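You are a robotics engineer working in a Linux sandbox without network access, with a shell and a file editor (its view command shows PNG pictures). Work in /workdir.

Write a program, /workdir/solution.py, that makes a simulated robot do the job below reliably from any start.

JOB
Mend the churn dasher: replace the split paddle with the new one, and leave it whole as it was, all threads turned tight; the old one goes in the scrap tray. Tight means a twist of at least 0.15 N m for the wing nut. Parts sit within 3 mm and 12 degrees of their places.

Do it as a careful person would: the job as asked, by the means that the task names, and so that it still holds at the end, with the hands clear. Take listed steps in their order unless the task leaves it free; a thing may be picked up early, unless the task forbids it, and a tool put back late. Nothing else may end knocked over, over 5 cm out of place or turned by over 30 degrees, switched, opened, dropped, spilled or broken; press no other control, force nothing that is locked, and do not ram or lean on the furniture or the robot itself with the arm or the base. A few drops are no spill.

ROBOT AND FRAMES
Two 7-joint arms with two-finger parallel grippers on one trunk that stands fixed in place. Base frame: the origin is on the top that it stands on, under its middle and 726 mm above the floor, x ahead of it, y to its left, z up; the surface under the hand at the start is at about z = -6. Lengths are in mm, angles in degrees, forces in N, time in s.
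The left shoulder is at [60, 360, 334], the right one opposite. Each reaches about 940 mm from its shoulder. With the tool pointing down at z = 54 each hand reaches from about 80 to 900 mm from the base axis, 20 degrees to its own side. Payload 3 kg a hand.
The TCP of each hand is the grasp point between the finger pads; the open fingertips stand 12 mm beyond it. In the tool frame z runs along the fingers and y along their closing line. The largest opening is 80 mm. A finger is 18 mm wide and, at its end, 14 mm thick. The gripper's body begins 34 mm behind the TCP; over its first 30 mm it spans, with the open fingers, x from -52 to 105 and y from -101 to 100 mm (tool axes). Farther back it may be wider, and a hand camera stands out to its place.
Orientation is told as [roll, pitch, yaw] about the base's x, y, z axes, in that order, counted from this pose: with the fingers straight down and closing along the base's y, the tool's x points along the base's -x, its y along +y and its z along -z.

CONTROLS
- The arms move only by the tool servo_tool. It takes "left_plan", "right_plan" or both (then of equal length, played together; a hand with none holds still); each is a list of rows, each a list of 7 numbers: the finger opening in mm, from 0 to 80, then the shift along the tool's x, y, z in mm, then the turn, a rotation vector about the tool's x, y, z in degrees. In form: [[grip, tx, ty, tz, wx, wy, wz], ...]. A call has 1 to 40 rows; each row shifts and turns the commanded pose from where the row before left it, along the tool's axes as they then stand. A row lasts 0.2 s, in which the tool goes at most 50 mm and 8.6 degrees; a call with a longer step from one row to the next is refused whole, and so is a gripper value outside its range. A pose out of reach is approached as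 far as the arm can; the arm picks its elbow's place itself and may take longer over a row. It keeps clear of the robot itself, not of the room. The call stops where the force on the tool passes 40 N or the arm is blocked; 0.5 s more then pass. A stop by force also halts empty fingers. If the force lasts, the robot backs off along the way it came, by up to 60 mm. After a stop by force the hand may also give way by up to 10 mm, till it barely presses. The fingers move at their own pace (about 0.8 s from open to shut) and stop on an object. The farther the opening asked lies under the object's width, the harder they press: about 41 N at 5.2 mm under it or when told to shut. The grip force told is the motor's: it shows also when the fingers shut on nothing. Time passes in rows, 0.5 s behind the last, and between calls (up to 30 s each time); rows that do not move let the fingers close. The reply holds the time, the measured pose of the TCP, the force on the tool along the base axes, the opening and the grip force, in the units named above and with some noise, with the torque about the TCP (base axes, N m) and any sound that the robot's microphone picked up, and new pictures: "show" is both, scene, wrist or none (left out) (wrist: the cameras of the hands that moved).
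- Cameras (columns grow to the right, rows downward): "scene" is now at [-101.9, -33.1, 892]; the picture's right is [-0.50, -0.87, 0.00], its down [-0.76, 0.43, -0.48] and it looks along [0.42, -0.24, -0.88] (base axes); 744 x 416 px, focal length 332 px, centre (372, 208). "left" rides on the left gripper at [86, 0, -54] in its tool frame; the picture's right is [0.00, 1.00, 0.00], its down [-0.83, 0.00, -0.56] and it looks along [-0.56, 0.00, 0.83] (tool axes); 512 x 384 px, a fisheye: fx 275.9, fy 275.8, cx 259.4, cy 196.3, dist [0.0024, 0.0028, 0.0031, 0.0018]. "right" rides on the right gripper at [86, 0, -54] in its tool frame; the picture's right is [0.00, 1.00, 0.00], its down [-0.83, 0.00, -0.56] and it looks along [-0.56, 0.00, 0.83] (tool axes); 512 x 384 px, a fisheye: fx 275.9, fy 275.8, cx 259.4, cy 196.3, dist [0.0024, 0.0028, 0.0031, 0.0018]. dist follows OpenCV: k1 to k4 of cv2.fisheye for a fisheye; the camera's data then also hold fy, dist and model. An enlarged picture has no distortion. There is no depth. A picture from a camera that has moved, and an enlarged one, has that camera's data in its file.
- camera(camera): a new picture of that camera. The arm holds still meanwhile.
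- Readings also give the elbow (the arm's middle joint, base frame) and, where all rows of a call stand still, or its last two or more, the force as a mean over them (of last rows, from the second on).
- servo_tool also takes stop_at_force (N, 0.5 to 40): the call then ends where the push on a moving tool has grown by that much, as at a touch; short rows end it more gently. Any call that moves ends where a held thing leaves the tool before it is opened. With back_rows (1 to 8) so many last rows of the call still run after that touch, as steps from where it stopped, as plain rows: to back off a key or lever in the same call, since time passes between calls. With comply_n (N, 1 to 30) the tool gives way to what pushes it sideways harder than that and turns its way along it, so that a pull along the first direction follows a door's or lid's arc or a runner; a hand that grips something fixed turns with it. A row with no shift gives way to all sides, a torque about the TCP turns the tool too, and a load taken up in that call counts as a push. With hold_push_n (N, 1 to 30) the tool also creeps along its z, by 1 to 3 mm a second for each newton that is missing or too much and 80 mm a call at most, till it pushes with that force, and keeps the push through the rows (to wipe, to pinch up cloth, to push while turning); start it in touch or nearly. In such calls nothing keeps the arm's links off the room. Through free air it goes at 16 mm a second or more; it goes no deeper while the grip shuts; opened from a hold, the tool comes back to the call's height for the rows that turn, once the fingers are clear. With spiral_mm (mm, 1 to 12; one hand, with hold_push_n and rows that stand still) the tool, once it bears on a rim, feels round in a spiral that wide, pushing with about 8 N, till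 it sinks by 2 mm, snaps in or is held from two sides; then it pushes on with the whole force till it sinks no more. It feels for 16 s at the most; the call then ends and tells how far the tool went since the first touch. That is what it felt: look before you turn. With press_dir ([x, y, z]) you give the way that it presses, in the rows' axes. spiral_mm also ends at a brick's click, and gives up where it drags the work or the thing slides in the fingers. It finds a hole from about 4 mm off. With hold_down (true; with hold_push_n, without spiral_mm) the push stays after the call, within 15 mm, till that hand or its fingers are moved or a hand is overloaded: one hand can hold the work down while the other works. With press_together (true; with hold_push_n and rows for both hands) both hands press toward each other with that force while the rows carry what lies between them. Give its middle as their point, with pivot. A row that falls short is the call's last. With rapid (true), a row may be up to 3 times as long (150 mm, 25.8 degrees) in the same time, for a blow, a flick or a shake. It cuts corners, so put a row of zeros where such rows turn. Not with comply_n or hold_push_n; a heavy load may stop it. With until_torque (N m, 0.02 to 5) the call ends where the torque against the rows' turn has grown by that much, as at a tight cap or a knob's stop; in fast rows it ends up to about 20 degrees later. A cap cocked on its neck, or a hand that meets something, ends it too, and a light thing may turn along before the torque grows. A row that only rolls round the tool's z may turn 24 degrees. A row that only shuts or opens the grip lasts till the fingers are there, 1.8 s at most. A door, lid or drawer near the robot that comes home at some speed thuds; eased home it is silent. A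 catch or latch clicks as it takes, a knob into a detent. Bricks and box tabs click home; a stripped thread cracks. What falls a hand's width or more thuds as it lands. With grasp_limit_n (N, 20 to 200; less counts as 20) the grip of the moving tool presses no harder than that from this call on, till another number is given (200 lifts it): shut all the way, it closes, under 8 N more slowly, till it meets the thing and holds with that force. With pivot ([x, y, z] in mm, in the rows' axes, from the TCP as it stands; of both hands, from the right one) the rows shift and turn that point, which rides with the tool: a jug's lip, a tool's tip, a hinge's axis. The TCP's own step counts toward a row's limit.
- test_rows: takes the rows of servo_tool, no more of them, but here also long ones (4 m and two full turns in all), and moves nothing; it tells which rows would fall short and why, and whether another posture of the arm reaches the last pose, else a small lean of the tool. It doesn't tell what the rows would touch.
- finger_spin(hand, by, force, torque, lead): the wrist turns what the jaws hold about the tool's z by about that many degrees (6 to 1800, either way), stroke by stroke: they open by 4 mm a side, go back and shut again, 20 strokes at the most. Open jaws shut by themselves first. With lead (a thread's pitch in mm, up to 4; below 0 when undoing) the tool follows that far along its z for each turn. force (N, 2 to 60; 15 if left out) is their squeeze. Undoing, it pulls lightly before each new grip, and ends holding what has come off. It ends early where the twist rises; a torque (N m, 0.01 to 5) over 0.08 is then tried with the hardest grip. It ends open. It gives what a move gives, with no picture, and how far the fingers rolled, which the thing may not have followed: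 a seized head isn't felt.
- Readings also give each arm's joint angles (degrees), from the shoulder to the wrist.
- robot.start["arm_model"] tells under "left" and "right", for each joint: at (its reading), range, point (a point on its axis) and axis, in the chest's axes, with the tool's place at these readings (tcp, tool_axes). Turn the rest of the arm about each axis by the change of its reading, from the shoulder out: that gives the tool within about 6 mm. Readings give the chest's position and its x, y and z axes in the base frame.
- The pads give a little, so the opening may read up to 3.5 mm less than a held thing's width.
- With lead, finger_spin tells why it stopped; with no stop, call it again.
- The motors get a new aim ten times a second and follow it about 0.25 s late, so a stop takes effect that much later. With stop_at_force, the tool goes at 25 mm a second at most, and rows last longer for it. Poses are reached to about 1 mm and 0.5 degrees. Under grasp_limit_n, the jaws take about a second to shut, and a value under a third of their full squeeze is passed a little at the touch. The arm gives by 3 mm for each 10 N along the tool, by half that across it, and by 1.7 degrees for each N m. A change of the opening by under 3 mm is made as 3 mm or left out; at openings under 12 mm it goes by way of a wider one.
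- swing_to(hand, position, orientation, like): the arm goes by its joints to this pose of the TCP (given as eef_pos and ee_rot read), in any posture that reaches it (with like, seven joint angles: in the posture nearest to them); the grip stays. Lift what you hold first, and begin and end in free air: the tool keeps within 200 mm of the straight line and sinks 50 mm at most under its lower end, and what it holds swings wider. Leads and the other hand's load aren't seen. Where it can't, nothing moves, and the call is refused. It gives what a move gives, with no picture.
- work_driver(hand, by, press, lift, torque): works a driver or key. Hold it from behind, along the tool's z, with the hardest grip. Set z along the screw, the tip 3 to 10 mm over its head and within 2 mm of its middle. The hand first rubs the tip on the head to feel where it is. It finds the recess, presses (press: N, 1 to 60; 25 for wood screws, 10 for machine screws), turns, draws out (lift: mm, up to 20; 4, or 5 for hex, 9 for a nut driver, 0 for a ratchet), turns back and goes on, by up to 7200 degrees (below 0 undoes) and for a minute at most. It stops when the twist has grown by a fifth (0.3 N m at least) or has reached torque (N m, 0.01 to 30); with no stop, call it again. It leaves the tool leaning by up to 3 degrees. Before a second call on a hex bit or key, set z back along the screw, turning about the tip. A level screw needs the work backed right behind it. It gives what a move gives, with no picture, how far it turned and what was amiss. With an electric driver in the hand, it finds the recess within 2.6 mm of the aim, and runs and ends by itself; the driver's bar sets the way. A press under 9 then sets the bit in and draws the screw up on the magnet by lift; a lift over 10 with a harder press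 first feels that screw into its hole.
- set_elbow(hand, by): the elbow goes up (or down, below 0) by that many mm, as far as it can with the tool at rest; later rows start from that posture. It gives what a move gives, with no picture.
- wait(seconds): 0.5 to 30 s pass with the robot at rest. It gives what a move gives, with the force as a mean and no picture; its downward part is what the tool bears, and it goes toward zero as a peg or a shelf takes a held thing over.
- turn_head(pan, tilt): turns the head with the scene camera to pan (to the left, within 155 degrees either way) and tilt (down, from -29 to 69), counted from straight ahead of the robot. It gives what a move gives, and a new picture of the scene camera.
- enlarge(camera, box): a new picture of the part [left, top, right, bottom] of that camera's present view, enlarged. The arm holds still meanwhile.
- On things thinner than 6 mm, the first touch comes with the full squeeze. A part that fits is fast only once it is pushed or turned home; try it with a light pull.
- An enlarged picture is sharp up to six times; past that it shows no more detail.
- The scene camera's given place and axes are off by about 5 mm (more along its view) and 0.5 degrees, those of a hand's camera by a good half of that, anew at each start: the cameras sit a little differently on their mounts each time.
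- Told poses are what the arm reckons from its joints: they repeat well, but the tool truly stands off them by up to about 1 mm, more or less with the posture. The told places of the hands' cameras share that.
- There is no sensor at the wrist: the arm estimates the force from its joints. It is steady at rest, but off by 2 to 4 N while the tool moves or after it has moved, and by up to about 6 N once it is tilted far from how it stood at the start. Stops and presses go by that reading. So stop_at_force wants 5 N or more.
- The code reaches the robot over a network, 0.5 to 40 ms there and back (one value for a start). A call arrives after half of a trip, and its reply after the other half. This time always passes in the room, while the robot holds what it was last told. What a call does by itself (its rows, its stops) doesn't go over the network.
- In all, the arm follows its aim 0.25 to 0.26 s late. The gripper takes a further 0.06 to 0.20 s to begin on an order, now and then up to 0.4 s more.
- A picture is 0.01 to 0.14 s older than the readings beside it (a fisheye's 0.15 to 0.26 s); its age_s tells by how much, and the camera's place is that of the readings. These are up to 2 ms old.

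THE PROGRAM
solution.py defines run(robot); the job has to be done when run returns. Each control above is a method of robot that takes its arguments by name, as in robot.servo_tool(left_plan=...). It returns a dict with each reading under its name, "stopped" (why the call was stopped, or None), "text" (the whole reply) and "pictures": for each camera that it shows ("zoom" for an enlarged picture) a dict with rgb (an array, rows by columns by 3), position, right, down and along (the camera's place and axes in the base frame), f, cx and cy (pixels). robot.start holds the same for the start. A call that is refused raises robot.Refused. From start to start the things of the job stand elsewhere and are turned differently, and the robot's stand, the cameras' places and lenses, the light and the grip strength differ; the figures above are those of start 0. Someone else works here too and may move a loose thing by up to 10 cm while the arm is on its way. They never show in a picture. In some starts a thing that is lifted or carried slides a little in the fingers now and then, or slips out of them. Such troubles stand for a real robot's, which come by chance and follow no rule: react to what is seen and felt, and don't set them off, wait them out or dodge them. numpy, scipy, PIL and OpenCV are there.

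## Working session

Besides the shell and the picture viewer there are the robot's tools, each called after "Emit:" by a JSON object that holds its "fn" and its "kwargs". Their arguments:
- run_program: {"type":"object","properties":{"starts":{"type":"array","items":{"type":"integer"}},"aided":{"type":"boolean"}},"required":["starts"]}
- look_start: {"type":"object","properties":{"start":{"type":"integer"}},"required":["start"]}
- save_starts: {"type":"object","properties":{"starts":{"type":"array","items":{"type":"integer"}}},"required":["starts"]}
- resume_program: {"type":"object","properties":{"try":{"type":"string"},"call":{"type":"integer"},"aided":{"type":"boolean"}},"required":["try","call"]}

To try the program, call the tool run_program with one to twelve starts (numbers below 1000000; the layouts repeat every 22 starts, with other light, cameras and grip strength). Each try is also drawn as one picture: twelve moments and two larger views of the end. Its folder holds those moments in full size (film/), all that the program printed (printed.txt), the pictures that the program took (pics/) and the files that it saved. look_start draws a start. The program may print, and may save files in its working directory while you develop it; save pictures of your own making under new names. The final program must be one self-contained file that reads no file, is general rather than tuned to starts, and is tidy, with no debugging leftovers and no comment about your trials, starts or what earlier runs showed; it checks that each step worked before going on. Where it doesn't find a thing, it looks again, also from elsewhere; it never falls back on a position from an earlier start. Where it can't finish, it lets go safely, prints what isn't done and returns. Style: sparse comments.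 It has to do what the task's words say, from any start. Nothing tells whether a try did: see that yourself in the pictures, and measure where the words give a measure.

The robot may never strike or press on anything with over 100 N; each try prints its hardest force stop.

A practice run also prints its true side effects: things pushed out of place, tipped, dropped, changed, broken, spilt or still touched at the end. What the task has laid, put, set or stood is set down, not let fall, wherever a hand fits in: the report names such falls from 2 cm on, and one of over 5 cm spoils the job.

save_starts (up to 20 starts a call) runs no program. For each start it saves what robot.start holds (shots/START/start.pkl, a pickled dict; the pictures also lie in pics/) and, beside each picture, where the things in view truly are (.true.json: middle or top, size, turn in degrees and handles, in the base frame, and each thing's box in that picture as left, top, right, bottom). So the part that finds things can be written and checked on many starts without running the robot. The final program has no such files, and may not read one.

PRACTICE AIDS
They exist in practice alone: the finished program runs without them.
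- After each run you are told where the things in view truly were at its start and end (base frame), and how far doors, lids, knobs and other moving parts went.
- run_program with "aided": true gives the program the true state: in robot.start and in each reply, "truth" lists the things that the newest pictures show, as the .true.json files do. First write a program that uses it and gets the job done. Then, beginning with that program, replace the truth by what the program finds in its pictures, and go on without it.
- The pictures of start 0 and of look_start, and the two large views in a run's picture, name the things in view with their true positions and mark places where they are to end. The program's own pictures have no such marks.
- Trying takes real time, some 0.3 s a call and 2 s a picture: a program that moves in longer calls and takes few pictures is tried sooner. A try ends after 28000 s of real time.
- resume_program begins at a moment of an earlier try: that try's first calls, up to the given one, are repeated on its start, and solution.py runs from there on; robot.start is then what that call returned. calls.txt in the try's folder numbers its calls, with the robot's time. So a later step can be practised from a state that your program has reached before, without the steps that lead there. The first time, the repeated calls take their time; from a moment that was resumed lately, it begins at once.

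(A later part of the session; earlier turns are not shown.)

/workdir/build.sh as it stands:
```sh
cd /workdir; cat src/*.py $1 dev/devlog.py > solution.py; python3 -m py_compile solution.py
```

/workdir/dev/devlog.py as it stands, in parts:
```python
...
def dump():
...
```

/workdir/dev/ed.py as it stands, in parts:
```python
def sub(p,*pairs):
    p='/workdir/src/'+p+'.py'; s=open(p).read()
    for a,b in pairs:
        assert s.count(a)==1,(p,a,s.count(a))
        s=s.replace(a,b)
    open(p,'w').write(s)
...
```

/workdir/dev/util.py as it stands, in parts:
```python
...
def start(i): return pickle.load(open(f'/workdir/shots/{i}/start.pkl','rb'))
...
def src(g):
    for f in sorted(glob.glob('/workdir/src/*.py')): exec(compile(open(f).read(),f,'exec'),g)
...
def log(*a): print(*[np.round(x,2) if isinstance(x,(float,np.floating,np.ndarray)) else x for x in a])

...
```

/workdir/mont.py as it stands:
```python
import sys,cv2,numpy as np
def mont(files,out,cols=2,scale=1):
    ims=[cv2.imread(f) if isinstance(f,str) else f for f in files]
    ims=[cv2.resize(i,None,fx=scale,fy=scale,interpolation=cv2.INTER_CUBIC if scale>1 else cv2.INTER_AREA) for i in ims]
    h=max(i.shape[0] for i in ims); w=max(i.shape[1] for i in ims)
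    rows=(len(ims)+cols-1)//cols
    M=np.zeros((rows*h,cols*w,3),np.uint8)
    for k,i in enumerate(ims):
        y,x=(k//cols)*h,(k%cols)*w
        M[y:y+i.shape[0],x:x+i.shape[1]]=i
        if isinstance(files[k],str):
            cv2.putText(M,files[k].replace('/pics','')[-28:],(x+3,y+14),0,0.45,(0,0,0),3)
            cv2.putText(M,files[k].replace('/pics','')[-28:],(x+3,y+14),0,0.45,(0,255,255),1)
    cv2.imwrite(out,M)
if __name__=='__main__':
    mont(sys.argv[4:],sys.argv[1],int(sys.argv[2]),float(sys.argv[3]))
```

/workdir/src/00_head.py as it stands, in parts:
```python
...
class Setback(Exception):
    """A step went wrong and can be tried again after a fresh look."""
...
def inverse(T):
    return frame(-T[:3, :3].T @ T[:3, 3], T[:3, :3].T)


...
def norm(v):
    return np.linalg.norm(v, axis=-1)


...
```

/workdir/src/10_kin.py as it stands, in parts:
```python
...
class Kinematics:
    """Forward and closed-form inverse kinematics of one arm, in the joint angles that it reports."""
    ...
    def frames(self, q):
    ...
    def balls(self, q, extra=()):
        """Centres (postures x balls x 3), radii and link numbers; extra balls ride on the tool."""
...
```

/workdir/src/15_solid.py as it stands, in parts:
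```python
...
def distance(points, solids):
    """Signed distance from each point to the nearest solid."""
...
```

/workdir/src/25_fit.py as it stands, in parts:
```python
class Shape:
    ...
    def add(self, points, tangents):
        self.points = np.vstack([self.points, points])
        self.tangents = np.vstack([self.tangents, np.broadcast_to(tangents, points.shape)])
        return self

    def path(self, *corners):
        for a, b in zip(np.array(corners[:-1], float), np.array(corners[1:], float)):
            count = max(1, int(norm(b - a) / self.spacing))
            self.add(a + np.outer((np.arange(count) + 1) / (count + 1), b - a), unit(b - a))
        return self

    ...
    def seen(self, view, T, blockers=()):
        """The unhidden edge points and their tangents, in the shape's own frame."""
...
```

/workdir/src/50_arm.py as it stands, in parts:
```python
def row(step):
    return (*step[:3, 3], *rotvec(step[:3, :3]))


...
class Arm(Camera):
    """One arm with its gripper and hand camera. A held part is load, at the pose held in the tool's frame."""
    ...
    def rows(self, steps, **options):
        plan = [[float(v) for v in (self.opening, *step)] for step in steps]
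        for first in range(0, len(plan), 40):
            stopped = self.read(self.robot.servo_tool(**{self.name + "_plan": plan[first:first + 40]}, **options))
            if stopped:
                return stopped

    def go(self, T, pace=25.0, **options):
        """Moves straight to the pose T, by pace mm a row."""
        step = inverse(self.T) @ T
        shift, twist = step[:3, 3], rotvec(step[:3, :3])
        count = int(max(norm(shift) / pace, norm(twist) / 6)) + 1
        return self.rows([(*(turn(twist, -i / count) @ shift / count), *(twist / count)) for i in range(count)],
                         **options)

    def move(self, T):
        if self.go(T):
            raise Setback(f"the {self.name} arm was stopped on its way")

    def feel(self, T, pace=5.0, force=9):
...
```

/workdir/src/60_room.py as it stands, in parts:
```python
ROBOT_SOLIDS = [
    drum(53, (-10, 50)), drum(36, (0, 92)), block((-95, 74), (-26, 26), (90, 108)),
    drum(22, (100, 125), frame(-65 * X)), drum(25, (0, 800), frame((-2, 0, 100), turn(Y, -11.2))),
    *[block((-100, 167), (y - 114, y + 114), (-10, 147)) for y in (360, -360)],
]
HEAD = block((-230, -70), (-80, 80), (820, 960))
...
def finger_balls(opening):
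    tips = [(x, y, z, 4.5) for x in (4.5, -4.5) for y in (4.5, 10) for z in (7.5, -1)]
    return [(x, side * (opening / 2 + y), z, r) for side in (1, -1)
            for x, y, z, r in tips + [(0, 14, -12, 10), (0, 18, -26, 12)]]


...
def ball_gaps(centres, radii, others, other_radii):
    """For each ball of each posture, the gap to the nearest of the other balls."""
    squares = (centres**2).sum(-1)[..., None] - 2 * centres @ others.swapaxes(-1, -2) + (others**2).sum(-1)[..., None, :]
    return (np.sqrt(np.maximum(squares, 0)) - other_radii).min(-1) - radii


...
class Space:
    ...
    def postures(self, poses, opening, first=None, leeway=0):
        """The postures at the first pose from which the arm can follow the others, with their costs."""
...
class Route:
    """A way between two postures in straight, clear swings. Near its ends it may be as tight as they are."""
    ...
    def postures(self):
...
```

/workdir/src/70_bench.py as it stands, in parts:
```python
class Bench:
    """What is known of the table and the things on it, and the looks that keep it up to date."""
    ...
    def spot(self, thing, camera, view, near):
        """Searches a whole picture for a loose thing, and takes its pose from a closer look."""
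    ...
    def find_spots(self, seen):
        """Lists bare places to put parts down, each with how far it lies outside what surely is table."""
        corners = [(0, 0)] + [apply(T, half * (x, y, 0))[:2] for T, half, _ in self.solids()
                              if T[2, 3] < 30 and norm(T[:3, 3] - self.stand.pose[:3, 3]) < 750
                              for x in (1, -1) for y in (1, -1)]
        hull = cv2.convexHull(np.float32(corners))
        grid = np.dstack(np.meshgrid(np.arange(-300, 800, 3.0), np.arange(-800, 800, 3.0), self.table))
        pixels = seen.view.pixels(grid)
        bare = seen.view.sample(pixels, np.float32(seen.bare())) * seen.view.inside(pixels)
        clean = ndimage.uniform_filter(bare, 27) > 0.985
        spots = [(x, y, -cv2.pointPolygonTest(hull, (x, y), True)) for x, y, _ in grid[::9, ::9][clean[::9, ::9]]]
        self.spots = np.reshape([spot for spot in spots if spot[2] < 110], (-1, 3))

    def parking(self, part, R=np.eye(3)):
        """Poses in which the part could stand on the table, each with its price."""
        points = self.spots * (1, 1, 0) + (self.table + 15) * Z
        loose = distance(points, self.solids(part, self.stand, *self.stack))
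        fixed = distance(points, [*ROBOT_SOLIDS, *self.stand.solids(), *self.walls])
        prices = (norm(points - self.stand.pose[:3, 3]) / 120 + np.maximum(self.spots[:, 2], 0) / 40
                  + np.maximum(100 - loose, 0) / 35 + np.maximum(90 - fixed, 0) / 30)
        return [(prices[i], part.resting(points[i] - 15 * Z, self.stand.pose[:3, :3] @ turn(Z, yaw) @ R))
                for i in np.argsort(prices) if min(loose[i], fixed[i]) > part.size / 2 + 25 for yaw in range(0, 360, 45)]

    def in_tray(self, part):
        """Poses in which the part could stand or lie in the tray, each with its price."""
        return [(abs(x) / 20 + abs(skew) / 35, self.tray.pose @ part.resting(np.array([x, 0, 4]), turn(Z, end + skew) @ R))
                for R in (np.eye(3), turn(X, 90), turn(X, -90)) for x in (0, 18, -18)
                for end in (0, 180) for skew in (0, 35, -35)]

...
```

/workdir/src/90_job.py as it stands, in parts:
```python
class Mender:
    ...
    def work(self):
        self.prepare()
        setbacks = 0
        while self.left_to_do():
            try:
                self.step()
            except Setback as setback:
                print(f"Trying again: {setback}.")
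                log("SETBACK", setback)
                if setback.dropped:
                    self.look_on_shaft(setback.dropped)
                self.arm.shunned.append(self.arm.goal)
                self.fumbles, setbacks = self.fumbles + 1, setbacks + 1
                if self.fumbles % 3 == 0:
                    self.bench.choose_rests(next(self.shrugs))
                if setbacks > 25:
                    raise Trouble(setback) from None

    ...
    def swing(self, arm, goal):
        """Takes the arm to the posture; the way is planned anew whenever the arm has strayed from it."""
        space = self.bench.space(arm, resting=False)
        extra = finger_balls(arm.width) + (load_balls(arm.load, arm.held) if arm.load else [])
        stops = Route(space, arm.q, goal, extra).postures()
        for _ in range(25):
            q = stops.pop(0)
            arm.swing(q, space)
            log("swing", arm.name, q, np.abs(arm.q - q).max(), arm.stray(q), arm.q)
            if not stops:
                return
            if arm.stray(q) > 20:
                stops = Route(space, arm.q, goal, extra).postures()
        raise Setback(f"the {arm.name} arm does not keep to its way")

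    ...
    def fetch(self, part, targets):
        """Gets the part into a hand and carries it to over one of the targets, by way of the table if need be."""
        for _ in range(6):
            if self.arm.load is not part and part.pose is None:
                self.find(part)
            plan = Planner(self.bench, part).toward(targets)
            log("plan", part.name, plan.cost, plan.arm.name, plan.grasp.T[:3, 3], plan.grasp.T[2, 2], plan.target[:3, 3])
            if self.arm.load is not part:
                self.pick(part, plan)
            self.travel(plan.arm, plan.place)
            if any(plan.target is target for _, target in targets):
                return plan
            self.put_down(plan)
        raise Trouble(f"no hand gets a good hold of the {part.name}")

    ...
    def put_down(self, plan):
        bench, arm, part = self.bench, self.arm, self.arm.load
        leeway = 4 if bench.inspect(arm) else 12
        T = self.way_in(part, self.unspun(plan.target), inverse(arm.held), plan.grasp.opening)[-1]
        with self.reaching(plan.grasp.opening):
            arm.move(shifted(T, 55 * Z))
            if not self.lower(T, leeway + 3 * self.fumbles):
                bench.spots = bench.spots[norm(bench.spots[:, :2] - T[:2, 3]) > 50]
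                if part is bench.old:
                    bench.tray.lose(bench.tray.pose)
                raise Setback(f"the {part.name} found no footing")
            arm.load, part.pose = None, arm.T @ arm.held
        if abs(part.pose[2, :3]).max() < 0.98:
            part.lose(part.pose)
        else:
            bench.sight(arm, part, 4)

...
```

View /workdir/v/a.png

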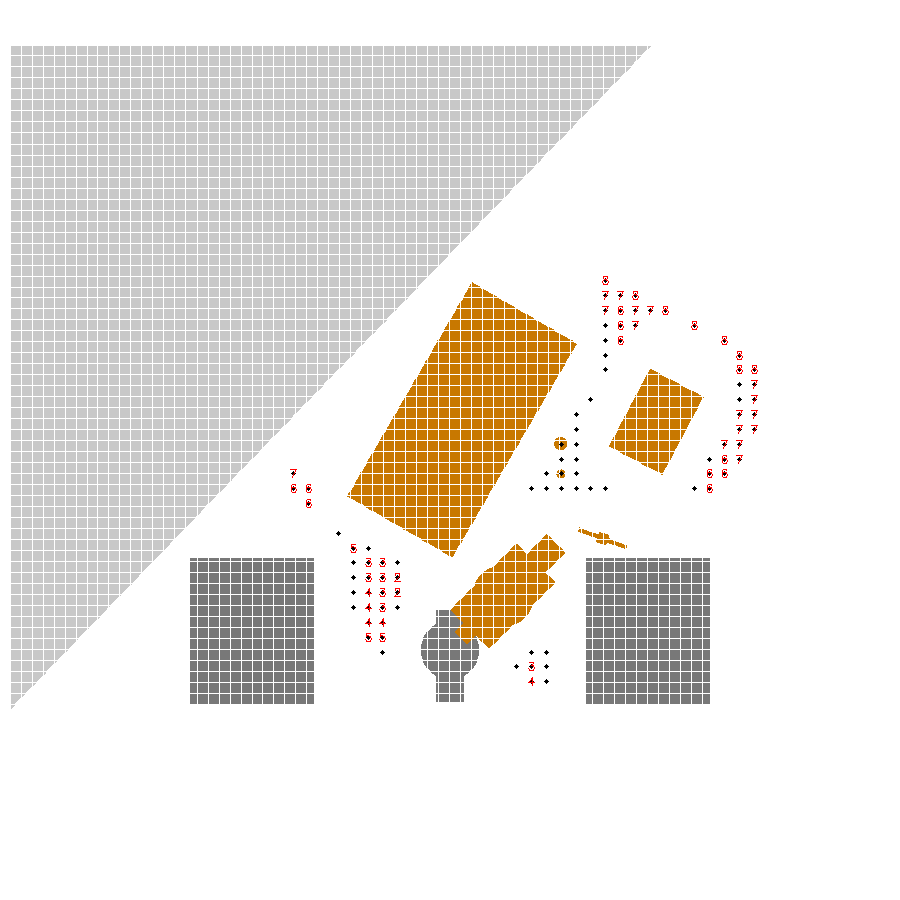

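```bash
cd /workdir/dev && cat > t42.py <<'E'
from util import *
import re
src(globals())
class R: pass
r=R(); r.start=start(0); b=Bench(r)
rows=[]
for d in sorted(glob.glob('../runs/03[1-9]*')+glob.glob('../runs/04*')):
    if not os.path.exists(d+'/log.txt'): continue
    Q={'left':None,'right':None}; ref=False; seen=set()
    for line in open(d+'/log.txt'):
        if 'REFUSED' in line: ref=True; continue
        m=re.search(r'swing (left|right) \[(.*?)\] (\S+) (\S+) \[(.*?)\]',line)
        if m:
            h=m[1]; q=np.array(m[2].split(),float); got=np.array(m[5].split(),float)
            o=Q['right' if h=='left' else 'left']; Q[h]=got
            if o is not None and m[2] not in seen:
                seen.add(m[2])
                arm,oth=b.arms[::1 if h=='left' else -1]
                oc,orr,_=oth.kin.balls(o,finger_balls(50))
                out=[]
                for qq in (q,got):
                    c,rr,l=arm.kin.balls(qq)
                    g1=distance(c,[*ROBOT_SOLIDS,HEAD])[0]-rr; g2=ball_gaps(c,rr,oc[0],orr)[0]
                    base=l<=1; g3=ball_gaps(c,rr,c[:,base],rr[base])[0]
                    out+=[[g1[(l>=2)&(l<=5)].min(),g1[l==6].min(),g2[(l>=2)&(l<=5)].min(),g2[l==6].min(),g3[l==5].min(),g3[l==6].min()]]
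                rows.append((d[8:],line.split()[0],ref,float(m[4]),out[0],out[1]))
        if 'truth' not in line: ref=False
pickle.dump(rows,open('t42.pkl','wb'))
names=['arm-robot','hand-robot','arm-other','hand-other','wrist-own','hand-own']
G=np.array([r[4] for r in rows]); A=np.array([r[5] for r in rows]); ref=np.array([r[2] for r in rows]); st=np.array([r[3] for r in rows])
print(len(rows),ref.sum())
for k,n in enumerate(names):
    print(n)
    for lo,hi in ((-99,10),(10,15),(15,20),(20,25),(25,30),(30,35),(35,40),(40,50),(50,70)):
        s=(G[:,k]>=lo)&(G[:,k]<hi)
        if s.any(): print('   %d..%d n=%d refused=%d stray>15=%d'%(lo,hi,s.sum(),ref[s].sum(),(st[s&~ref]>15).sum()))
for r_ in rows:
    if r_[2]: print(r_[0],r_[1],r_[3],np.round(r_[4]),np.round(r_[5]))
E
python3 t42.py
```

```text
411 5
arm-robot
   30..35 n=1 refused=0 stray>15=0
   35..40 n=1 refused=0 stray>15=1
   50..70 n=3 refused=0 stray>15=0
hand-robot
   -99..10 n=3 refused=1 stray>15=1
   15..20 n=2 refused=0 stray>15=0
   20..25 n=4 refused=0 stray>15=0
   25..30 n=3 refused=0 stray>15=0
   30..35 n=3 refused=0 stray>15=1
   35..40 n=2 refused=0 stray>15=0
   40..50 n=9 refused=0 stray>15=1
   50..70 n=24 refused=0 stray>15=2
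arm-other
   15..20 n=11 refused=1 stray>15=0
   20..25 n=29 refused=0 stray>15=1
   25..30 n=3 refused=0 stray>15=0
   30..35 n=4 refused=0 stray>15=0
   35..40 n=5 refused=0 stray>15=0
   40..50 n=10 refused=0 stray>15=0
   50..70 n=17 refused=0 stray>15=0
hand-other
   15..20 n=3 refused=1 stray>15=0
   20..25 n=11 refused=0 stray>15=0
   25..30 n=6 refused=0 stray>15=0
   30..35 n=4 refused=0 stray>15=0
   35..40 n=3 refused=0 stray>15=0
   40..50 n=8 refused=0 stray>15=0
   50..70 n=52 refused=0 stray>15=1
wrist-own
   50..70 n=1 refused=0 stray>15=0
hand-own
   40..50 n=1 refused=1 stray>15=0
   50..70 n=1 refused=0 stray>15=0
034_start21 318.9 278.52 [112.   9. 428. 460.  84.  50.] [112.   9. 429. 460.  62.  50.]
041_start14 535.9 73.32 [263. 176. 625. 860. 320. 251.] [264. 176. 598. 860. 310. 235.]
041_start140 436.6 18.53 [ 90.  96. 310. 308.  85. 147.] [ 90.  97. 308. 307.  97. 151.]
041_start140 712.9 9.68 [141.  92.  17.  18. 440. 479.] [132.  92.  16.  17. 440. 481.]
041_start162 405.3 3.96 [185. 120. 304. 370. 128. 156.] [185. 120. 302. 369. 130. 158.]
```

```bash
cd /workdir/dev && sed -i "s/Q={'left':None,'right':None}/Q={'left':np.array(REST,float),'right':np.array(REST,float)}/" t42.py && python3 t42.py; grep -h "swing left" ../runs/031_start6/log.txt | head -3;  grep -h "swing left" ../runs/032_start15/log.txt | head -3
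```

```text
840 13
arm-robot
   30..35 n=10 refused=0 stray>15=0
   35..40 n=3 refused=0 stray>15=1
   40..50 n=14 refused=2 stray>15=0
   50..70 n=21 refused=4 stray>15=11
hand-robot
   -99..10 n=3 refused=1 stray>15=1
   15..20 n=9 refused=3 stray>15=0
   20..25 n=37 refused=1 stray>15=11
   25..30 n=8 refused=0 stray>15=1
   30..35 n=8 refused=2 stray>15=3
   35..40 n=7 refused=0 stray>15=1
   40..50 n=17 refused=1 stray>15=2
   50..70 n=38 refused=0 stray>15=4
arm-other
   15..20 n=11 refused=1 stray>15=0
   20..25 n=29 refused=0 stray>15=1
   25..30 n=6 refused=1 stray>15=0
   30..35 n=5 refused=0 stray>15=0
   35..40 n=9 refused=4 stray>15=0
   40..50 n=13 refused=1 stray>15=0
   50..70 n=35 refused=0 stray>15=3
hand-other
   15..20 n=3 refused=1 stray>15=0
   20..25 n=13 refused=1 stray>15=0
   25..30 n=13 refused=1 stray>15=1
   30..35 n=4 refused=0 stray>15=0
   35..40 n=10 refused=3 stray>15=1
   40..50 n=18 refused=0 stray>15=1
   50..70 n=66 refused=2 stray>15=1
wrist-own
   50..70 n=2 refused=1 stray>15=0
hand-own
   40..50 n=1 refused=1 stray>15=0
   50..70 n=2 refused=0 stray>15=1
034_start21 318.9 278.52 [112.   9. 428. 460.  84.  50.] [112.   9. 429. 460.  62.  50.]
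041_start14 535.9 73.32 [263. 176. 625. 860. 320. 251.] [264. 176. 598. 860. 310. 235.]
041_start140 436.6 18.53 [ 90.  96. 310. 308.  85. 147.] [ 90.  97. 308. 307.  97. 151.]
041_start140 712.9 9.68 [141.  92.  17.  18. 440. 479.] [132.  92.  16.  17. 440. 481.]
041_start162 405.3 3.96 [185. 120. 304. 370. 128. 156.] [185. 120. 302. 369. 130. 158.]
041_start6 247.8 113.91 [ 50.  83.  83.  36. 268. 305.] [ 60.  83.  82.  36. 244. 273.]
041_start6 270.3 80.17 [ 47.  17.  29.  63. 279. 336.] [ 63.  23.  40.  51. 272. 327.]
041_start6 283.2 78.12 [ 44.  22.  37.  66. 273. 314.] [ 63.  23.  40.  51. 272. 327.]
041_start6 455.6 108.02 [ 52.  32.  43.  21. 263. 304.] [ 62.  20.  41.  46. 272. 330.]
041_start6 460.8 32.93 [ 59.  18.  36.  36. 272. 322.] [ 62.  20.  41.  46. 272. 330.]
041_start6 491.3 32.93 [ 59.  18.  36.  36. 272. 323.] [ 62.  20.  41.  46. 272. 330.]
041_start6 690.2 104.83 [ 81.  34.  37.  26. 348. 305.] [ 80.  26.  39.  31. 321. 294.]
041_start7 331.1 37.51 [133.  49. 319. 317.  53.  76.] [134.  49. 343. 317.  50.  73.]
  34.8 #15 swing left [ 29.28  -4.26  19.6   84.31   3.41  88.62 -69.5 ] 9.02
  37.2 #16 swing left [  35.07    6.69   38.9   118.32    6.71   67.44 -139.  ] 1.7
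  42.2 #21 swing left [ 43.39  -5.28  42.15 143.84   5.49  40.21 -84.  ] 0.59
  34.9 #15 swing left [ 41.88  -5.49   5.16  84.93   5.09  89.03 -72.1 ] 3.98
  37.3 #16 swing left [  60.76    3.82    9.82  120.16    9.78   67.85 -144.  ] 12.08
  42.9 #21 swing left [ 66.87  -7.12  15.02 146.47   2.84  40.45 -79.  ] 4.78
```

```bash
cd /workdir/dev && sed -i "s/g1=distance(c,\[\*ROBOT_SOLIDS,HEAD\])/g1=distance(c,ROBOT_SOLIDS[:5])/; s/out+=\[\[g1\[(l>=2)&(l<=5)\].min(),g1\[l==6\].min(),/out+=[[g1[(l>=2)\&(l<=4)].min(),g1[l==5].min(),g1[l==6].min(),/; s/names=\['arm-robot',/names=['arm-robot','wrist-robot',/" t42.py && cat >> t42.py <<'E'
print()
for r_ in rows:
    if min(r_[4][:2])<70 or r_[4][2]<35: print(r_[0],r_[1],r_[2],r_[3],np.round(r_[4][:5]),np.round(r_[5][:5]))
E
python3 t42.py | awk '/^$/{f=1} f||NR<22'
```

```text
840 13
arm-robot
   30..35 n=9 refused=0 stray>15=0
   35..40 n=2 refused=0 stray>15=0
   40..50 n=12 refused=0 stray>15=0
   50..70 n=11 refused=0 stray>15=10
wrist-robot
   30..35 n=1 refused=0 stray>15=0
   35..40 n=1 refused=0 stray>15=1
   40..50 n=2 refused=2 stray>15=0
   50..70 n=11 refused=4 stray>15=1
hand-robot
   -99..10 n=2 refused=0 stray>15=1
   15..20 n=6 refused=0 stray>15=0
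   20..25 n=30 refused=1 stray>15=11
   25..30 n=3 refused=0 stray>15=0
   30..35 n=6 refused=2 stray>15=2
   35..40 n=2 refused=0 stray>15=0
   40..50 n=7 refused=0 stray>15=2
   50..70 n=21 refused=3 stray>15=0
arm-other

034_start107 377.6 False 22.14 [121.  87.  32. 242. 264.] [123.  89.  33. 244. 264.]
034_start11 310.5 False 16.58 [ 58.  73.  24. 106. 127.] [ 56.  72.  24. 106. 127.]
034_start11 323.3 False 11.93 [ 41.  69.  19. 101. 125.] [ 39.  69.  19. 101. 125.]
034_start11 324.4 False 8.23 [ 32.  72.  24. 105. 127.] [ 29.  73.  25. 104. 126.]
034_start11 337.0 False 11.76 [ 41.  78.  26. 100. 116.] [ 40.  79.  26. 101. 116.]
034_start11 338.1 False 15.14 [ 56.  72.  24. 105. 127.] [ 54.  73.  25. 104. 126.]
034_start11 351.0 False 8.02 [ 32.  72.  24. 105. 127.] [ 30.  72.  24. 105. 126.]
034_start11 363.4 False 12.36 [ 46.  76.  24. 101. 119.] [ 44.  76.  24. 101. 119.]
034_start11 364.4 False 15.04 [ 56.  72.  24. 105. 127.] [ 54.  72.  23. 106. 128.]
034_start11 377.2 False 6.75 [ 32.  72.  24. 105. 126.] [ 30.  72.  24. 105. 127.]
034_start11 390.1 False 12.9 [ 46.  76.  24. 100. 119.] [ 44.  77.  25. 100. 118.]
034_start11 391.1 False 15.56 [ 55.  72.  24. 105. 126.] [ 54.  72.  24. 104. 127.]
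034_start11 403.9 False 7.88 [ 32.  72.  24. 104. 126.] [ 30.  73.  25. 104. 126.]
034_start11 416.9 False 11.29 [ 41.  78.  26. 100. 116.] [ 40.  78.  26. 101. 116.]
034_start11 418.0 False 15.21 [ 56.  72.  24. 105. 126.] [ 54.  73.  25. 104. 126.]
034_start11 430.8 False 7.26 [ 32.  72.  24. 105. 126.] [ 30.  73.  25. 104. 126.]
034_start11 443.0 False 13.1 [ 46.  76.  24. 101. 119.] [ 44.  77.  24. 100. 119.]
034_start11 444.1 False 16.3 [ 56.  72.  24. 105. 127.] [ 54.  72.  24. 105. 127.]
034_start11 456.6 False 7.53 [ 32.  72.  24. 105. 127.] [ 31.  72.  24. 106. 127.]
034_start11 468.8 False 12.4 [ 46.  76.  24. 101. 119.] [ 45.  77.  25. 100. 119.]
034_start11 469.8 False 15.42 [ 56.  72.  24. 105. 127.] [ 54.  72.  24. 105. 127.]
034_start11 482.3 False 9.51 [ 35.  69.  20. 101. 126.] [ 34.  68.  19. 102. 127.]
034_start11 483.2 False 6.74 [ 32.  72.  24. 105. 126.] [ 30.  73.  25. 104. 126.]
034_start11 495.8 False 12.4 [ 46.  76.  25. 100. 119.] [ 43.  76.  25.  99. 119.]
034_start11 496.8 False 15.13 [ 55.  72.  24. 105. 126.] [ 54.  72.  25. 104. 126.]
034_start11 509.2 False 9.76 [ 35.  69.  20. 102. 126.] [ 34.  69.  20. 102. 127.]
034_start11 510.1 False 7.79 [ 32.  72.  24. 105. 127.] [ 29.  72.  25. 104. 126.]
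034_start11 523.0 False 12.65 [ 46.  76.  24. 101. 120.] [ 44.  77.  25. 100. 118.]
034_start11 524.0 False 16.61 [ 56.  72.  24. 105. 127.] [ 55.  72.  24. 106. 127.]
034_start11 536.8 False 8.23 [ 32.  72.  24. 105. 126.] [ 29.  72.  25. 104. 126.]
034_start11 549.3 False 12.06 [ 46.  76.  24. 101. 119.] [ 45.  77.  24. 101. 119.]
034_start11 550.3 False 15.77 [ 56.  72.  24. 105. 126.] [ 54.  72.  24. 105. 126.]
034_start11 563.8 False 14.05 [ 58.  87.  37. 100. 105.] [ 55.  88.  37.  99. 103.]
034_start21 58.1 False 2.05 [105.  67.  67. 104.  88.] [105.  67.  67. 104.  88.]
034_start21 287.4 False 7.73 [131.  35.   6. 216. 113.] [129.  33.   5. 215. 114.]
034_start21 357.2 False 18.07 [132.  35.   7. 230. 113.] [131.  34.   6. 229. 113.]
041_start121 321.1 False 7.8 [ 76. 128.  28. 142. 193.] [ 73. 127.  27. 141. 192.]
041_start121 322.4 False 11.88 [ 44.  74.  25. 106. 128.] [ 40.  73.  25. 105. 127.]
041_start121 335.7 False 8.86 [40. 96. 53. 85. 92.] [38. 97. 53. 84. 92.]
041_start140 242.7 False 4.38 [123. 133.  32. 154. 115.] [126. 134.  33. 152. 115.]
041_start140 609.7 False 5.28 [139. 148.  32.  96. 115.] [143. 146.  30.  96. 116.]
041_start162 233.5 False 6.95 [105. 121.  16. 150. 113.] [106. 121.  16. 145. 113.]
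041_start162 576.0 False 1.8 [142. 129.  16.  86. 113.] [141. 129.  15.  86. 114.]
041_start19 410.8 False 1.25 [176. 148.  22. 109. 163.] [176. 149.  23. 108. 163.]
041_start6 57.1 False 4.99 [115.  69.  63. 107.  69.] [114.  69.  63. 107.  69.]
041_start6 247.8 True 113.91 [97. 50. 83. 83. 36.] [107.  60.  83.  82.  36.]
041_start6 270.3 True 80.17 [94. 47. 51. 29. 63.] [108.  63.  46.  40.  51.]
041_start6 283.2 True 78.12 [89. 44. 22. 37. 66.] [108.  63.  46.  40.  51.]
041_start6 455.6 True 108.02 [99. 52. 32. 43. 21.] [108.  62.  52.  41.  46.]
041_start6 460.8 True 32.93 [104.  59.  50.  36.  36.] [108.  62.  52.  41.  46.]
041_start6 491.3 True 32.93 [104.  59.  50.  36.  36.] [108.  62.  52.  41.  46.]
041_start6 597.0 False 11.8 [111.  69.  19.  76.  37.] [109.  67.  19.  78.  37.]
041_start6 640.0 False 20.93 [112.  67.  31.  55.  27.] [111.  66.  31.  56.  28.]
041_start6 648.2 False 20.48 [116.  74.  22.  57.  35.] [114.  72.  22.  59.  36.]
041_start6 690.2 True 104.83 [122.  81.  34.  37.  26.] [122.  80.  26.  39.  31.]
```

```bash
cd /workdir && sed -n 150,172p runs/041_start6/calls.txt | cut -c1-400
```

```text
150 253.3 s swing_to
151 255.1 s swing_to
152 256.7 s swing_to
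153 258.2 s swing_to
154 259.9 s swing_to
155 265.5 s servo_tool
156 270.3 s servo_tool
157 271.3 s wait
158 271.3 s enlarge
159 272.2 s servo_tool
160 272.9 s servo_tool
161 275.1 s servo_tool
162 283.2 s servo_tool
163 290.0 s servo_tool
164 296.7 s servo_tool
165 303.4 s servo_tool
166 310.1 s servo_tool
167 316.7 s servo_tool
168 323.4 s servo_tool
169 330.1 s servo_tool
170 336.8 s servo_tool
171 343.4 s servo_tool
172 350.0 s servo_tool
```

```bash
cd /workdir && cat > dev/e23.py <<'E'


def run(robot):
    arm = Arm(robot, "left") if "left" in robot.start["pictures"] else None
    print(robot.start["text"])
    kin = Kinematics(robot.start, "left")
    r = robot.wait(seconds=0.5)
    q0 = np.array(r["left_joint angles"])
    q = np.array([23.87, 63.36, 77.8, 128.8, -65.64, 51.65, 32.55])
    poses = kin.frames(np.linspace(q0, q, int(np.abs(q - q0).sum() / 3) + 2))[-1]
    plan = [[0.0, *map(float, row(inverse(a) @ b))] for a, b in zip(poses, poses[1:])]
    print(robot.test_rows(left_plan=plan)["text"])
    print(robot.servo_tool(left_plan=plan)["text"])
E
sh build.sh dev/e23.py
```

```text
(no output)
```

Emit:
{"fn": "resume_program", "kwargs": {"try": "041_start6", "call": 162, "aided": true}}

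```text
start 6: the program ran to its end; ended at 283 s after 3 calls; force stops 0; side effects: dash paddle high is still touched; picture: runs/042_start6/film.png
truly, at the start (base frame, mm): paddle middle [203.0, -280.0, 12.0], turned -110.0 degrees; paddle middle [97.0, -97.0, 142.0], turned 45.0 degrees; brass collar middle [97.0, -97.0, 164.0], turned -45.0 degrees; wing nut middle [97.0, -97.0, 178.0], turned -45.0 degrees; split paddle middle [97.0, -97.0, 92.0], turned -45.0 degrees; dash scrap top [442.0, -383.0, -2.0], turned -28.0 degrees; leaflet middle [429.0, -21.0, 127.0], turned -31.0 degrees
truly, at the end (base frame, mm): paddle middle [203.0, -280.0, 12.0], turned -110.0 degrees; paddle middle [-40.0, -160.0, 111.0], turned 54.0 degrees; brass collar middle [375.0, -202.0, -2.0], turned -135.0 degrees; wing nut middle [320.0, -202.0, 4.0], turned 93.0 degrees; dash scrap top [442.0, -383.0, -2.0], turned -28.0 degrees
t: 277.2
left_eef_pos: [-38.2, -159.4, 122.4]
left_ee_rot: [-5.6, -8.5, -125.6]
left_force: [2.1, -0.5, 0.2]
left_moment: [0.22, 0.29, 0.12]
left_grip_width: 20.1
left_grasp_force: 21.6
left_joint angles: [18.4, 76.7, 82.5, 128.6, -81.4, 66.1, 18.4]
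left_elbow: [327.9, 184.2, 396.1]
right_eef_pos: [371.5, -220.8, 903.3]
right_ee_rot: [-0.1, -35.2, 23.9]
right_force: [-0.3, -3.5, -0.4]
right_moment: [0.37, -0.03, 0.11]
right_grip_width: 80.2
right_grasp_force: 0.1
right_joint angles: [22.1, -15.4, 1.1, 50.7, 0.6, 109.5, -0.2]
right_elbow: [55.0, -360.1, 660.9]
left joints allow a turn about the tool's z of: [220.0, 0.0]
chest position: [-0.1, 0.1, 334.0]
chest axes: [[1.0, 0.0, 0.0], [0.0, 1.0, 0.0], [0.0, 0.0, 1.0]]
head pan, tilt: [0.0, 68.8]
every row is in reach
t: 283.4
left_eef_pos: [-38.2, -159.4, 122.4]
left_ee_rot: [-5.6, -8.5, -125.6]
left_force: [2.1, -0.5, 0.1]
left_moment: [0.21, 0.27, 0.12]
left_grip_width: 20.1
left_grasp_force: 22.1
left_joint angles: [18.4, 76.7, 82.5, 128.6, -81.4, 66.1, 18.4]
left_elbow: [327.9, 184.2, 396.1]
right_eef_pos: [371.5, -220.8, 903.3]
right_ee_rot: [-0.1, -35.2, 23.9]
right_force: [-0.3, -3.4, -0.5]
right_moment: [0.34, -0.04, 0.12]
right_grip_width: 80.2
right_grasp_force: 0.0
right_joint angles: [22.1, -15.4, 1.1, 50.7, 0.6, 109.5, -0.2]
right_elbow: [55.0, -360.1, 660.9]
left joints allow a turn about the tool's z of: [220.0, 0.0]
chest position: [-0.1, 0.1, 334.0]
chest axes: [[1.0, 0.0, 0.0], [0.0, 1.0, 0.0], [0.0, 0.0, 1.0]]
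head pan, tilt: [0.0, 68.8]
```

```bash
cd /workdir && grep -v truth runs/031_start6/log.txt | cut -c1-200 | awk '$1>200' | head -50; sed -n 1,5p runs/031_start6/printed.txt
```

```text
 200.2 #128 swing left [ 54.05   1.5   -4.58 105.    16.24  20.89  91.88] 3.12
 201.8 #129 swing left [ 51.86 -11.76 -10.74 106.33 -17.98  25.36 109.  ] 3.96
 203.5 #130 swing left [ 33.99 -15.1   13.78  69.69  -2.67  35.46  95.35] 1.79
 206.1 #131 swing left [ 20.09 -18.51  34.75  32.98  10.95  45.72  82.99] 1.22
 208.6 #132 swing left [ 54.77 -18.88  32.71  45.3   54.02  32.31  91.51] 3.02
 210.3 #133 swing left [ 89.25 -18.57  31.82  56.41  95.94  19.32 100.22] 0.64
 212.2 #134 swing left [123.72 -18.25  30.93  67.51 137.85   6.33 108.93] 3.28
 213.6 #135 swing left [120.24 -17.1   29.12  91.07 146.7   -7.13 107.24] 0.76
 215.2 #136 swing left [113.48 -16.8   29.04 115.43 154.   -19.57 108.78] 2.82
 215.2 #137 REFUSED swing_to it found no way there; nothing moved
 222.4 #138 swing left [135.62  16.24  -5.59 107.7  152.99 -21.88 108.8 ] 10.89
 224.5 #139 swing left [154.94  48.98 -38.08  99.71 154.29 -23.96 107.  ] 3.99
 225.5 #140 swing left [155.4   56.8  -43.21 104.35 156.17 -24.44 106.  ] 2.57
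 226.5 #142 held brass collar 0.82 [ 0.37  0.33 -0.19] [-0.   -0.21  0.  ]
 232.1 #145 lowered True [ 0.42 -0.51 -0.18] [2.4 0.2 3.9]
 236.8 #147 plan upper paddle 13.42 left [ 0.  0. 29.] -1.0 [104.06 121.11  -5.53]
 242.2 #148 swing left [136.34  30.28  -7.07  95.79 152.25 -24.27  85.35] 2.25
 243.8 #149 swing left [118.28   4.55  27.06  86.88 152.9  -23.63  60.49] 2.86
 246.3 #150 swing left [100.22 -21.17  61.19  77.97 153.55 -23.    35.64] 4.45
 247.9 #151 swing left [ 86.78 -29.92  42.5   64.32 125.03  14.32  10.11] 0.88
 249.7 #152 swing left [ 71.65 -39.34  23.9   49.83 100.97  51.54 -19.08] 1.87
 252.1 #153 swing left [ 56.53 -48.75   5.31  35.35  76.9   88.77 -48.27] 0.35
 254.6 #154 swing left [ 71.34 -33.27  -1.39  69.7   50.95  73.74 -48.53] 0.44
 256.3 #155 swing left [ 86.09 -17.64  -8.27 103.71  25.1   58.99 -48.77] 0.71
 258.7 #156 swing left [100.83  -2.01 -15.16 137.71  -0.75  44.23 -49.  ] 5.46
 261.0 #159 shaft 0.67 [ 97.98 -96.18  -4.99] -44.97 3
 261.0 #159 tip 0.76 [-0.12 -0.1   0.1 ]
 263.2 #162 shaft 0.73 [ 97.54 -96.19  -5.07] -44.92 3
 263.2 #162 tip 0.68 [-0.11 -0.13  0.14]
 273.6 #167 SETBACK the left arm finds no clear way
 273.6 #167 plan upper paddle 7.74 left [ 0.  0. 29.] -1.0 [158.06 121.11  -4.92]
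 273.6 #167 SETBACK the left arm finds no clear way
 273.6 #167 plan upper paddle 8.02 left [ 0.  0. 29.] -1.0 [158.06 121.11  -4.92]
 273.6 #167 SETBACK the left arm finds no clear way
 273.6 #167 plan upper paddle 8.75 left [ 0.  0. 29.] -1.0 [ 77.06 121.11  -4.92]
 273.6 #167 SETBACK the left arm finds no clear way
 273.6 #167 plan upper paddle 9.14 left [ 0.  0. 29.] -1.0 [131.06 121.11  -4.92]
 273.6 #167 SETBACK the left arm finds no clear way
 273.6 #167 plan upper paddle 9.74 left [ 0.  0. 29.] -1.0 [158.06 121.11  -4.92]
 273.6 #167 SETBACK the left arm finds no clear way
 273.6 #167 plan upper paddle 10.02 left [ 0.  0. 29.] -1.0 [158.06 121.11  -4.92]
 273.6 #167 SETBACK the left arm finds no clear way
 273.6 #167 plan upper paddle 10.14 left [ 0.  0. 29.] -1.0 [131.06 121.11  -4.92]
 273.6 #167 SETBACK the left arm finds no clear way
 273.6 #167 plan upper paddle 10.44 left [ 0.  0. 29.] -1.0 [104.06 121.11  -4.92]
 273.6 #167 SETBACK the left arm finds no clear way
 273.6 #167 plan upper paddle 10.48 left [ 0.  0. 29.] -1.0 [104.06 121.11  -4.92]
 273.6 #167 SETBACK the left arm finds no clear way
 273.6 #167 plan upper paddle 10.75 left [ 0.  0. 29.] -1.0 [ 77.06 121.11  -4.92]
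 273.6 #167 SETBACK the left arm finds no clear way
Trying again: the brass collar found no footing.
Trying again: the left arm finds no clear way.
Trying again: the left arm finds no clear way.
Trying again: the left arm finds no clear way.
Trying again: the left arm finds no clear way.
```

```bash
cd /workdir && python3 - <<'E'
import sys; sys.path.insert(0,'dev'); from ed import *
sub('src/70_bench.py','''        prices = (norm(points - self.stand.pose[:3, 3]) / 120 + np.maximum(self.spots[:, 2], 0) / 40
                  + np.maximum(100 - loose, 0) / 35 + np.maximum(90 - fixed, 0) / 30)
''','''        drawbacks = [self.spots[:, 2] / 40, (100 - loose) / 35, (90 - fixed) / 30, (120 - points[:, 0]) / 30]
        prices = norm(points - self.stand.pose[:3, 3]) / 250 + np.maximum(drawbacks, 0).sum(0)
''')
sub('src/70_bench.py','''    def in_tray(self, part):''','''    def shun(self, arm):
        """Steers later plans away from the posture and the place at which the arm has had a setback."""
        arm.shunned.append(arm.goal)
        self.spots = self.spots[norm(self.spots[:, :2] - arm.kin.frames(arm.goal)[-1][0, :2, 3]) > 50]

    def in_tray(self, part):''')
sub('src/90_job.py','''                self.arm.shunned.append(self.arm.goal)
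''','''                self.bench.shun(self.arm)
''')
sub('src/90_job.py','''                bench.spots = bench.spots[norm(bench.spots[:, :2] - T[:2, 3]) > 50]
''','')
E
cat dev/ed.py; sed -n 1,200p src/35_spot.py
```

```text
def sub(p,*pairs):
    p='/workdir/src/'+p+'.py'; s=open(p).read()
    for a,b in pairs:
        assert s.count(a)==1,(p,a,s.count(a))
        s=s.replace(a,b)
    open(p,'w').write(s)
def between(p,a,b,new):
    p='/workdir/src/'+p+'.py'; s=open(p).read(); i=s.index(a); j=s.index(b,i) if b else len(s)
    open(p,'w').write(s[:i]+new+s[j:])


def lattice(xs, ys, z):
    return [(x, y, z) for x in xs for y in ys]


class Overview:
    """A whole picture, with each pixel's colour taken relative to the table's."""

    def __init__(self, view, table, solids, balls, near):
        self.view, self.table, self.near = view, table, near
        self.grid = np.dstack(np.meshgrid(*map(np.arange, view.size)))
        self.ground = view.on_level(self.grid, table)[..., :2]
        self.free = ~self.covered(solids, balls)
        far = norm(self.ground - near)[self.free]
        colours = np.log(cv2.GaussianBlur(view.rgb, (0, 0), 0.7) + 4)
        red, green, blue = np.moveaxis(colours - np.median(colours[self.free][far <= np.quantile(far, 0.3)], 0), 2, 0)
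        self.light, self.pale, self.green = green, blue - red, green - red

    def covered(self, solids, balls=()):
        rays = self.view.rays(self.grid[2::4, 2::4]).astype(np.float32)
        hit, depth = np.zeros(rays.shape[:2], bool), np.full(rays.shape[:2], 25.0)
        for _ in range(40):
            gap = distance(self.view.eye + rays * depth[..., None], solids)
            hit |= gap < 2 + depth / 100
            depth += np.clip(gap, 4, 300)
        for centre, radius in zip(*balls):
            span = norm(centre - self.view.eye)
            if span > radius + 20:
                hit |= rays @ (centre - self.view.eye) > np.sqrt(span**2 - (1.15 * radius) ** 2)
        return cv2.resize(np.uint8(hit), self.view.size, interpolation=cv2.INTER_NEAREST) > 0

    def match(self, evidence, on, off):
        """The pose on the table that best puts the marks on onto the evidence and the marks off beside it."""
        spots = self.ground[(evidence > 0) & self.free & (norm(self.ground) < 1200)]
        if len(spots) < 50:
            return None, 0.0
        marks = np.vstack([on, off])
        weights = np.r_[np.full(len(on), 0.5 / len(on)), np.full(len(off), -0.5 / len(off))]
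        evidence = cv2.GaussianBlur(np.float32(np.clip(evidence, -1, 1) * self.free), (0, 0), 1.5)
        rng, scale = np.random.default_rng(0), np.array([marks[:, 0].max(), marks[:, 0].max(), 1.5])
        trials = np.c_[rng.choice(spots, 30000), rng.uniform(0, 7, 30000)] + rng.normal(0, scale / 2, (30000, 3))
        for spread in (0.15, 0.1, 0.06, 0.03, 0.015, 0.01):
            flat = (marks[:, 0] + 1j * marks[:, 1]) * np.exp(1j * trials[:, 2:]) + trials[:, :1] + 1j * trials[:, 1:2]
            pixels = self.view.pixels(np.dstack([flat.real, flat.imag, 0 * flat.real + marks[:, 2] + self.table]))
            worth = (self.view.sample(pixels, evidence) * self.view.inside(pixels)) @ weights
            best = trials[np.argsort(-worth)[:int(1000 * spread)]]
            trials = np.vstack([best, np.resize(best, (4000, 3)) + rng.normal(0, spread * scale, (4000, 3))])
        return frame((*best[0, :2], self.table), turn(Z, np.degrees(best[0, 2]))), worth.max()

    def tray(self):
        xs, ys = np.linspace(-70, 70, 6), np.linspace(-46, 46, 5)
        return self.match(5 * (self.pale - 0.65), lattice(xs, ys, 33),
                          lattice(xs, (-68, 68), 33) + lattice((-93, 93), ys, 33))

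    def leaflet(self):
        paper = ndimage.minimum_filter(self.light + np.minimum(self.pale, 0.4), 3)
        gutters = lattice((-195, -105, 0, 105, 195), (20, 110, 240), 0) + lattice((40, 110, 180), (285,), 0)
        drawings = lattice((-150, -50, 50, 150), (200,), 0) + lattice((50, 150), (55, 70), 0)
        around = lattice(np.linspace(-190, 190, 5), (-15,), 0) + lattice((-228, 228), (10, 60, 120, 180), 0)
        return self.match(3 * (paper - 0.4), apply(BOARD, gutters), apply(BOARD, drawings + around))

    def wall_votes(self):
        """Points on the table's level, and whether each shows the wall's colour."""
        keep = (self.free & (norm(self.ground) < 1100))[::5, ::5]
        return self.ground[::5, ::5][keep], ((self.green > 0.09) & (self.green > 0.58 * self.pale))[::5, ::5][keep]

    def bare(self):
        groove = ndimage.black_tophat(self.light, 7) > 0.16
        return self.free & (abs(self.light) < 0.6) & (abs(self.pale) < 0.2) & (abs(self.green) < 0.09) & ~groove

    def specks(self, strength, size):
        """The middles of patches, about size mm across, that stand out by their strength; the clearest first."""
        span = size * self.view.f[0] / (self.view.eye[2] - self.table)
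        standing = ndimage.white_tophat(np.maximum(strength, 0), int(50 * span / size))
        weight = np.clip(standing - 0.8, 0, 2) * self.free * (norm(self.ground) < 1350)
        labels, count = ndimage.label(ndimage.distance_transform_edt(weight == 0) < span / 6)
        index = np.arange(1, count + 1)
        middles = np.reshape(ndimage.center_of_mass(weight > 0, labels, index), (-1, 2))[:, ::-1]
        sizes = [max(s.stop - s.start for s in box) for box in ndimage.find_objects(labels)]
        worth = np.minimum(ndimage.sum(weight, labels, index), span**2 / 10)
        worth /= 1 + (norm(self.view.on_level(middles, self.table)[:, :2] - self.near) / 350) ** 2
        return [middles[i] for i in np.argsort(-worth) if 0.3 < sizes[i] / span < 2.6]

    def wood(self):
        return np.minimum(self.light / 0.35, 1 + self.green / 0.03) - np.maximum(self.pale - 0.08, 0) / 0.08

    def dark(self):
        return -self.light / 0.35

    def white(self):
        return np.minimum(self.light / 0.3, self.pale / 0.13)

    def brass(self):
        return -self.pale / 0.18

    def steel(self):
        return np.maximum(abs(self.light - ndimage.uniform_filter(self.light, 31)) / 0.2, self.pale / 0.1)


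def wall_solids(points, votes):
    """The half of the room that lies beyond the wall, if one is in view."""
    best, solids = 150, []
    for yaw in range(0, 360, 2):
        depth = points @ turn(Z, yaw)[:2, 0]
        order = np.argsort(-depth)
        tally = np.cumsum(np.where(votes[order], 1, -1)) * (depth[order] > 100)
        if tally.max() > best:
            best, start = tally.max(), depth[order][tally.argmax()] - 30
            solids = [block((start, 3000), (-3000, 3000), (-800, 2000), frame(R=turn(Z, yaw)))]
    return solidsTraceback (most recent call last):
  File "<stdin>", line 2, in <module>
  File "/workdir/dev/ed.py", line 2, in sub
    p='/workdir/src/'+p+'.py'; s=open(p).read()
                                 ~~~~^^^
FileNotFoundError: [Errno 2] No such file or directory: '/workdir/src/src/70_bench.py.py'
```

```bash
cd /workdir && python3 - <<'E'
import sys; sys.path.insert(0,'dev'); from ed import *
sub('70_bench',('''        prices = (norm(points - self.stand.pose[:3, 3]) / 120 + np.maximum(self.spots[:, 2], 0) / 40
                  + np.maximum(100 - loose, 0) / 35 + np.maximum(90 - fixed, 0) / 30)
''','''        drawbacks = [self.spots[:, 2], (100 - loose) / 35, (90 - fixed) / 30, (120 - points[:, 0]) / 30]
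        prices = norm(points - self.stand.pose[:3, 3]) / 250 + np.maximum(drawbacks, 0).sum(0)
'''),('''    def in_tray(self, part):''','''    def shun(self, arm):
        """Steers later plans away from the posture and the place at which the arm has had a setback."""
        arm.shunned.append(arm.goal)
        self.spots[norm(self.spots[:, :2] - arm.kin.frames(arm.goal)[-1][0, :2, 3]) < 50, 2] += 3

    def in_tray(self, part):'''),
('''each with how far it lies outside what surely is table."""''','''priced by how far they lie outside what surely is table."""'''),
('''        self.spots = np.reshape([spot for spot in spots if spot[2] < 110], (-1, 3))''','''        self.spots = np.reshape([(x, y, max(out, 0) / 40) for x, y, out in spots if out < 110], (-1, 3))'''))
sub('90_job',('''                self.arm.shunned.append(self.arm.goal)
''','''                self.bench.shun(self.arm)
'''),('''                bench.spots = bench.spots[norm(bench.spots[:, :2] - T[:2, 3]) > 50]
''',''),
('''        stops = Route(space, arm.q, goal, extra).postures()
        for _ in range(25):
            q = stops.pop(0)
            arm.swing(q, space)
            log("swing", arm.name, q, np.abs(arm.q - q).max(), arm.stray(q), arm.q)
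            if not stops:
                return
            if arm.stray(q) > 20:
                stops = Route(space, arm.q, goal, extra).postures()
''','''        for _ in range(6):
            stops = Route(space, arm.q, goal, extra).postures()
            for q in stops:
                arm.swing(q, space)
                log("swing", arm.name, q, np.abs(arm.q - q).max(), arm.stray(q), arm.q)
                if q is stops[-1]:
                    return
                if arm.stray(q) > 20:
                    break
'''))
sub('50_arm',('''    def move(self, T):
        if self.go(T):
            raise Setback(f"the {self.name} arm was stopped on its way")
''','''    def expect(self, T, stopped):
        if stopped or norm(self.T[:3, 3] - T[:3, 3]) > 25:
            raise Setback(f"the {self.name} arm was stopped on its way")

    def move(self, T):
        self.expect(T, self.go(T))
'''),('''        if stopped:
            raise Setback(f"the {self.name} arm was stopped on its way")

    def stray''','''        self.expect(poses[-1], stopped)

    def stray'''))
E
cd dev; python3 - <<'E'
from util import *
import re
src(globals())
class R: pass
r=R(); r.start=start(0); b=Bench(r)
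E=[]
for d in sorted(glob.glob('../runs/03[1-9]*')+glob.glob('../runs/04*')):
    if not os.path.exists(d+'/log.txt'): continue
    for line in open(d+'/log.txt'):
        m=re.search(r'swing (left|right) \[(.*?)\] (\S+) (\S+) \[(.*?)\]',line)
        if m:
            q=np.array(m[2].split(),float); got=np.array(m[5].split(),float)
            F=b.arms[m[1]=='right'].kin.frames([q,got])[-1]; e=norm(F[0,:3,3]-F[1,:3,3]); E.append(e)
            if e>6 and 'start6' not in d: print(d,line[:14],e)
print(np.percentile(E,[50,90,95]))
E
```

```text
[0.77411325 1.53286201 4.43060512]
```

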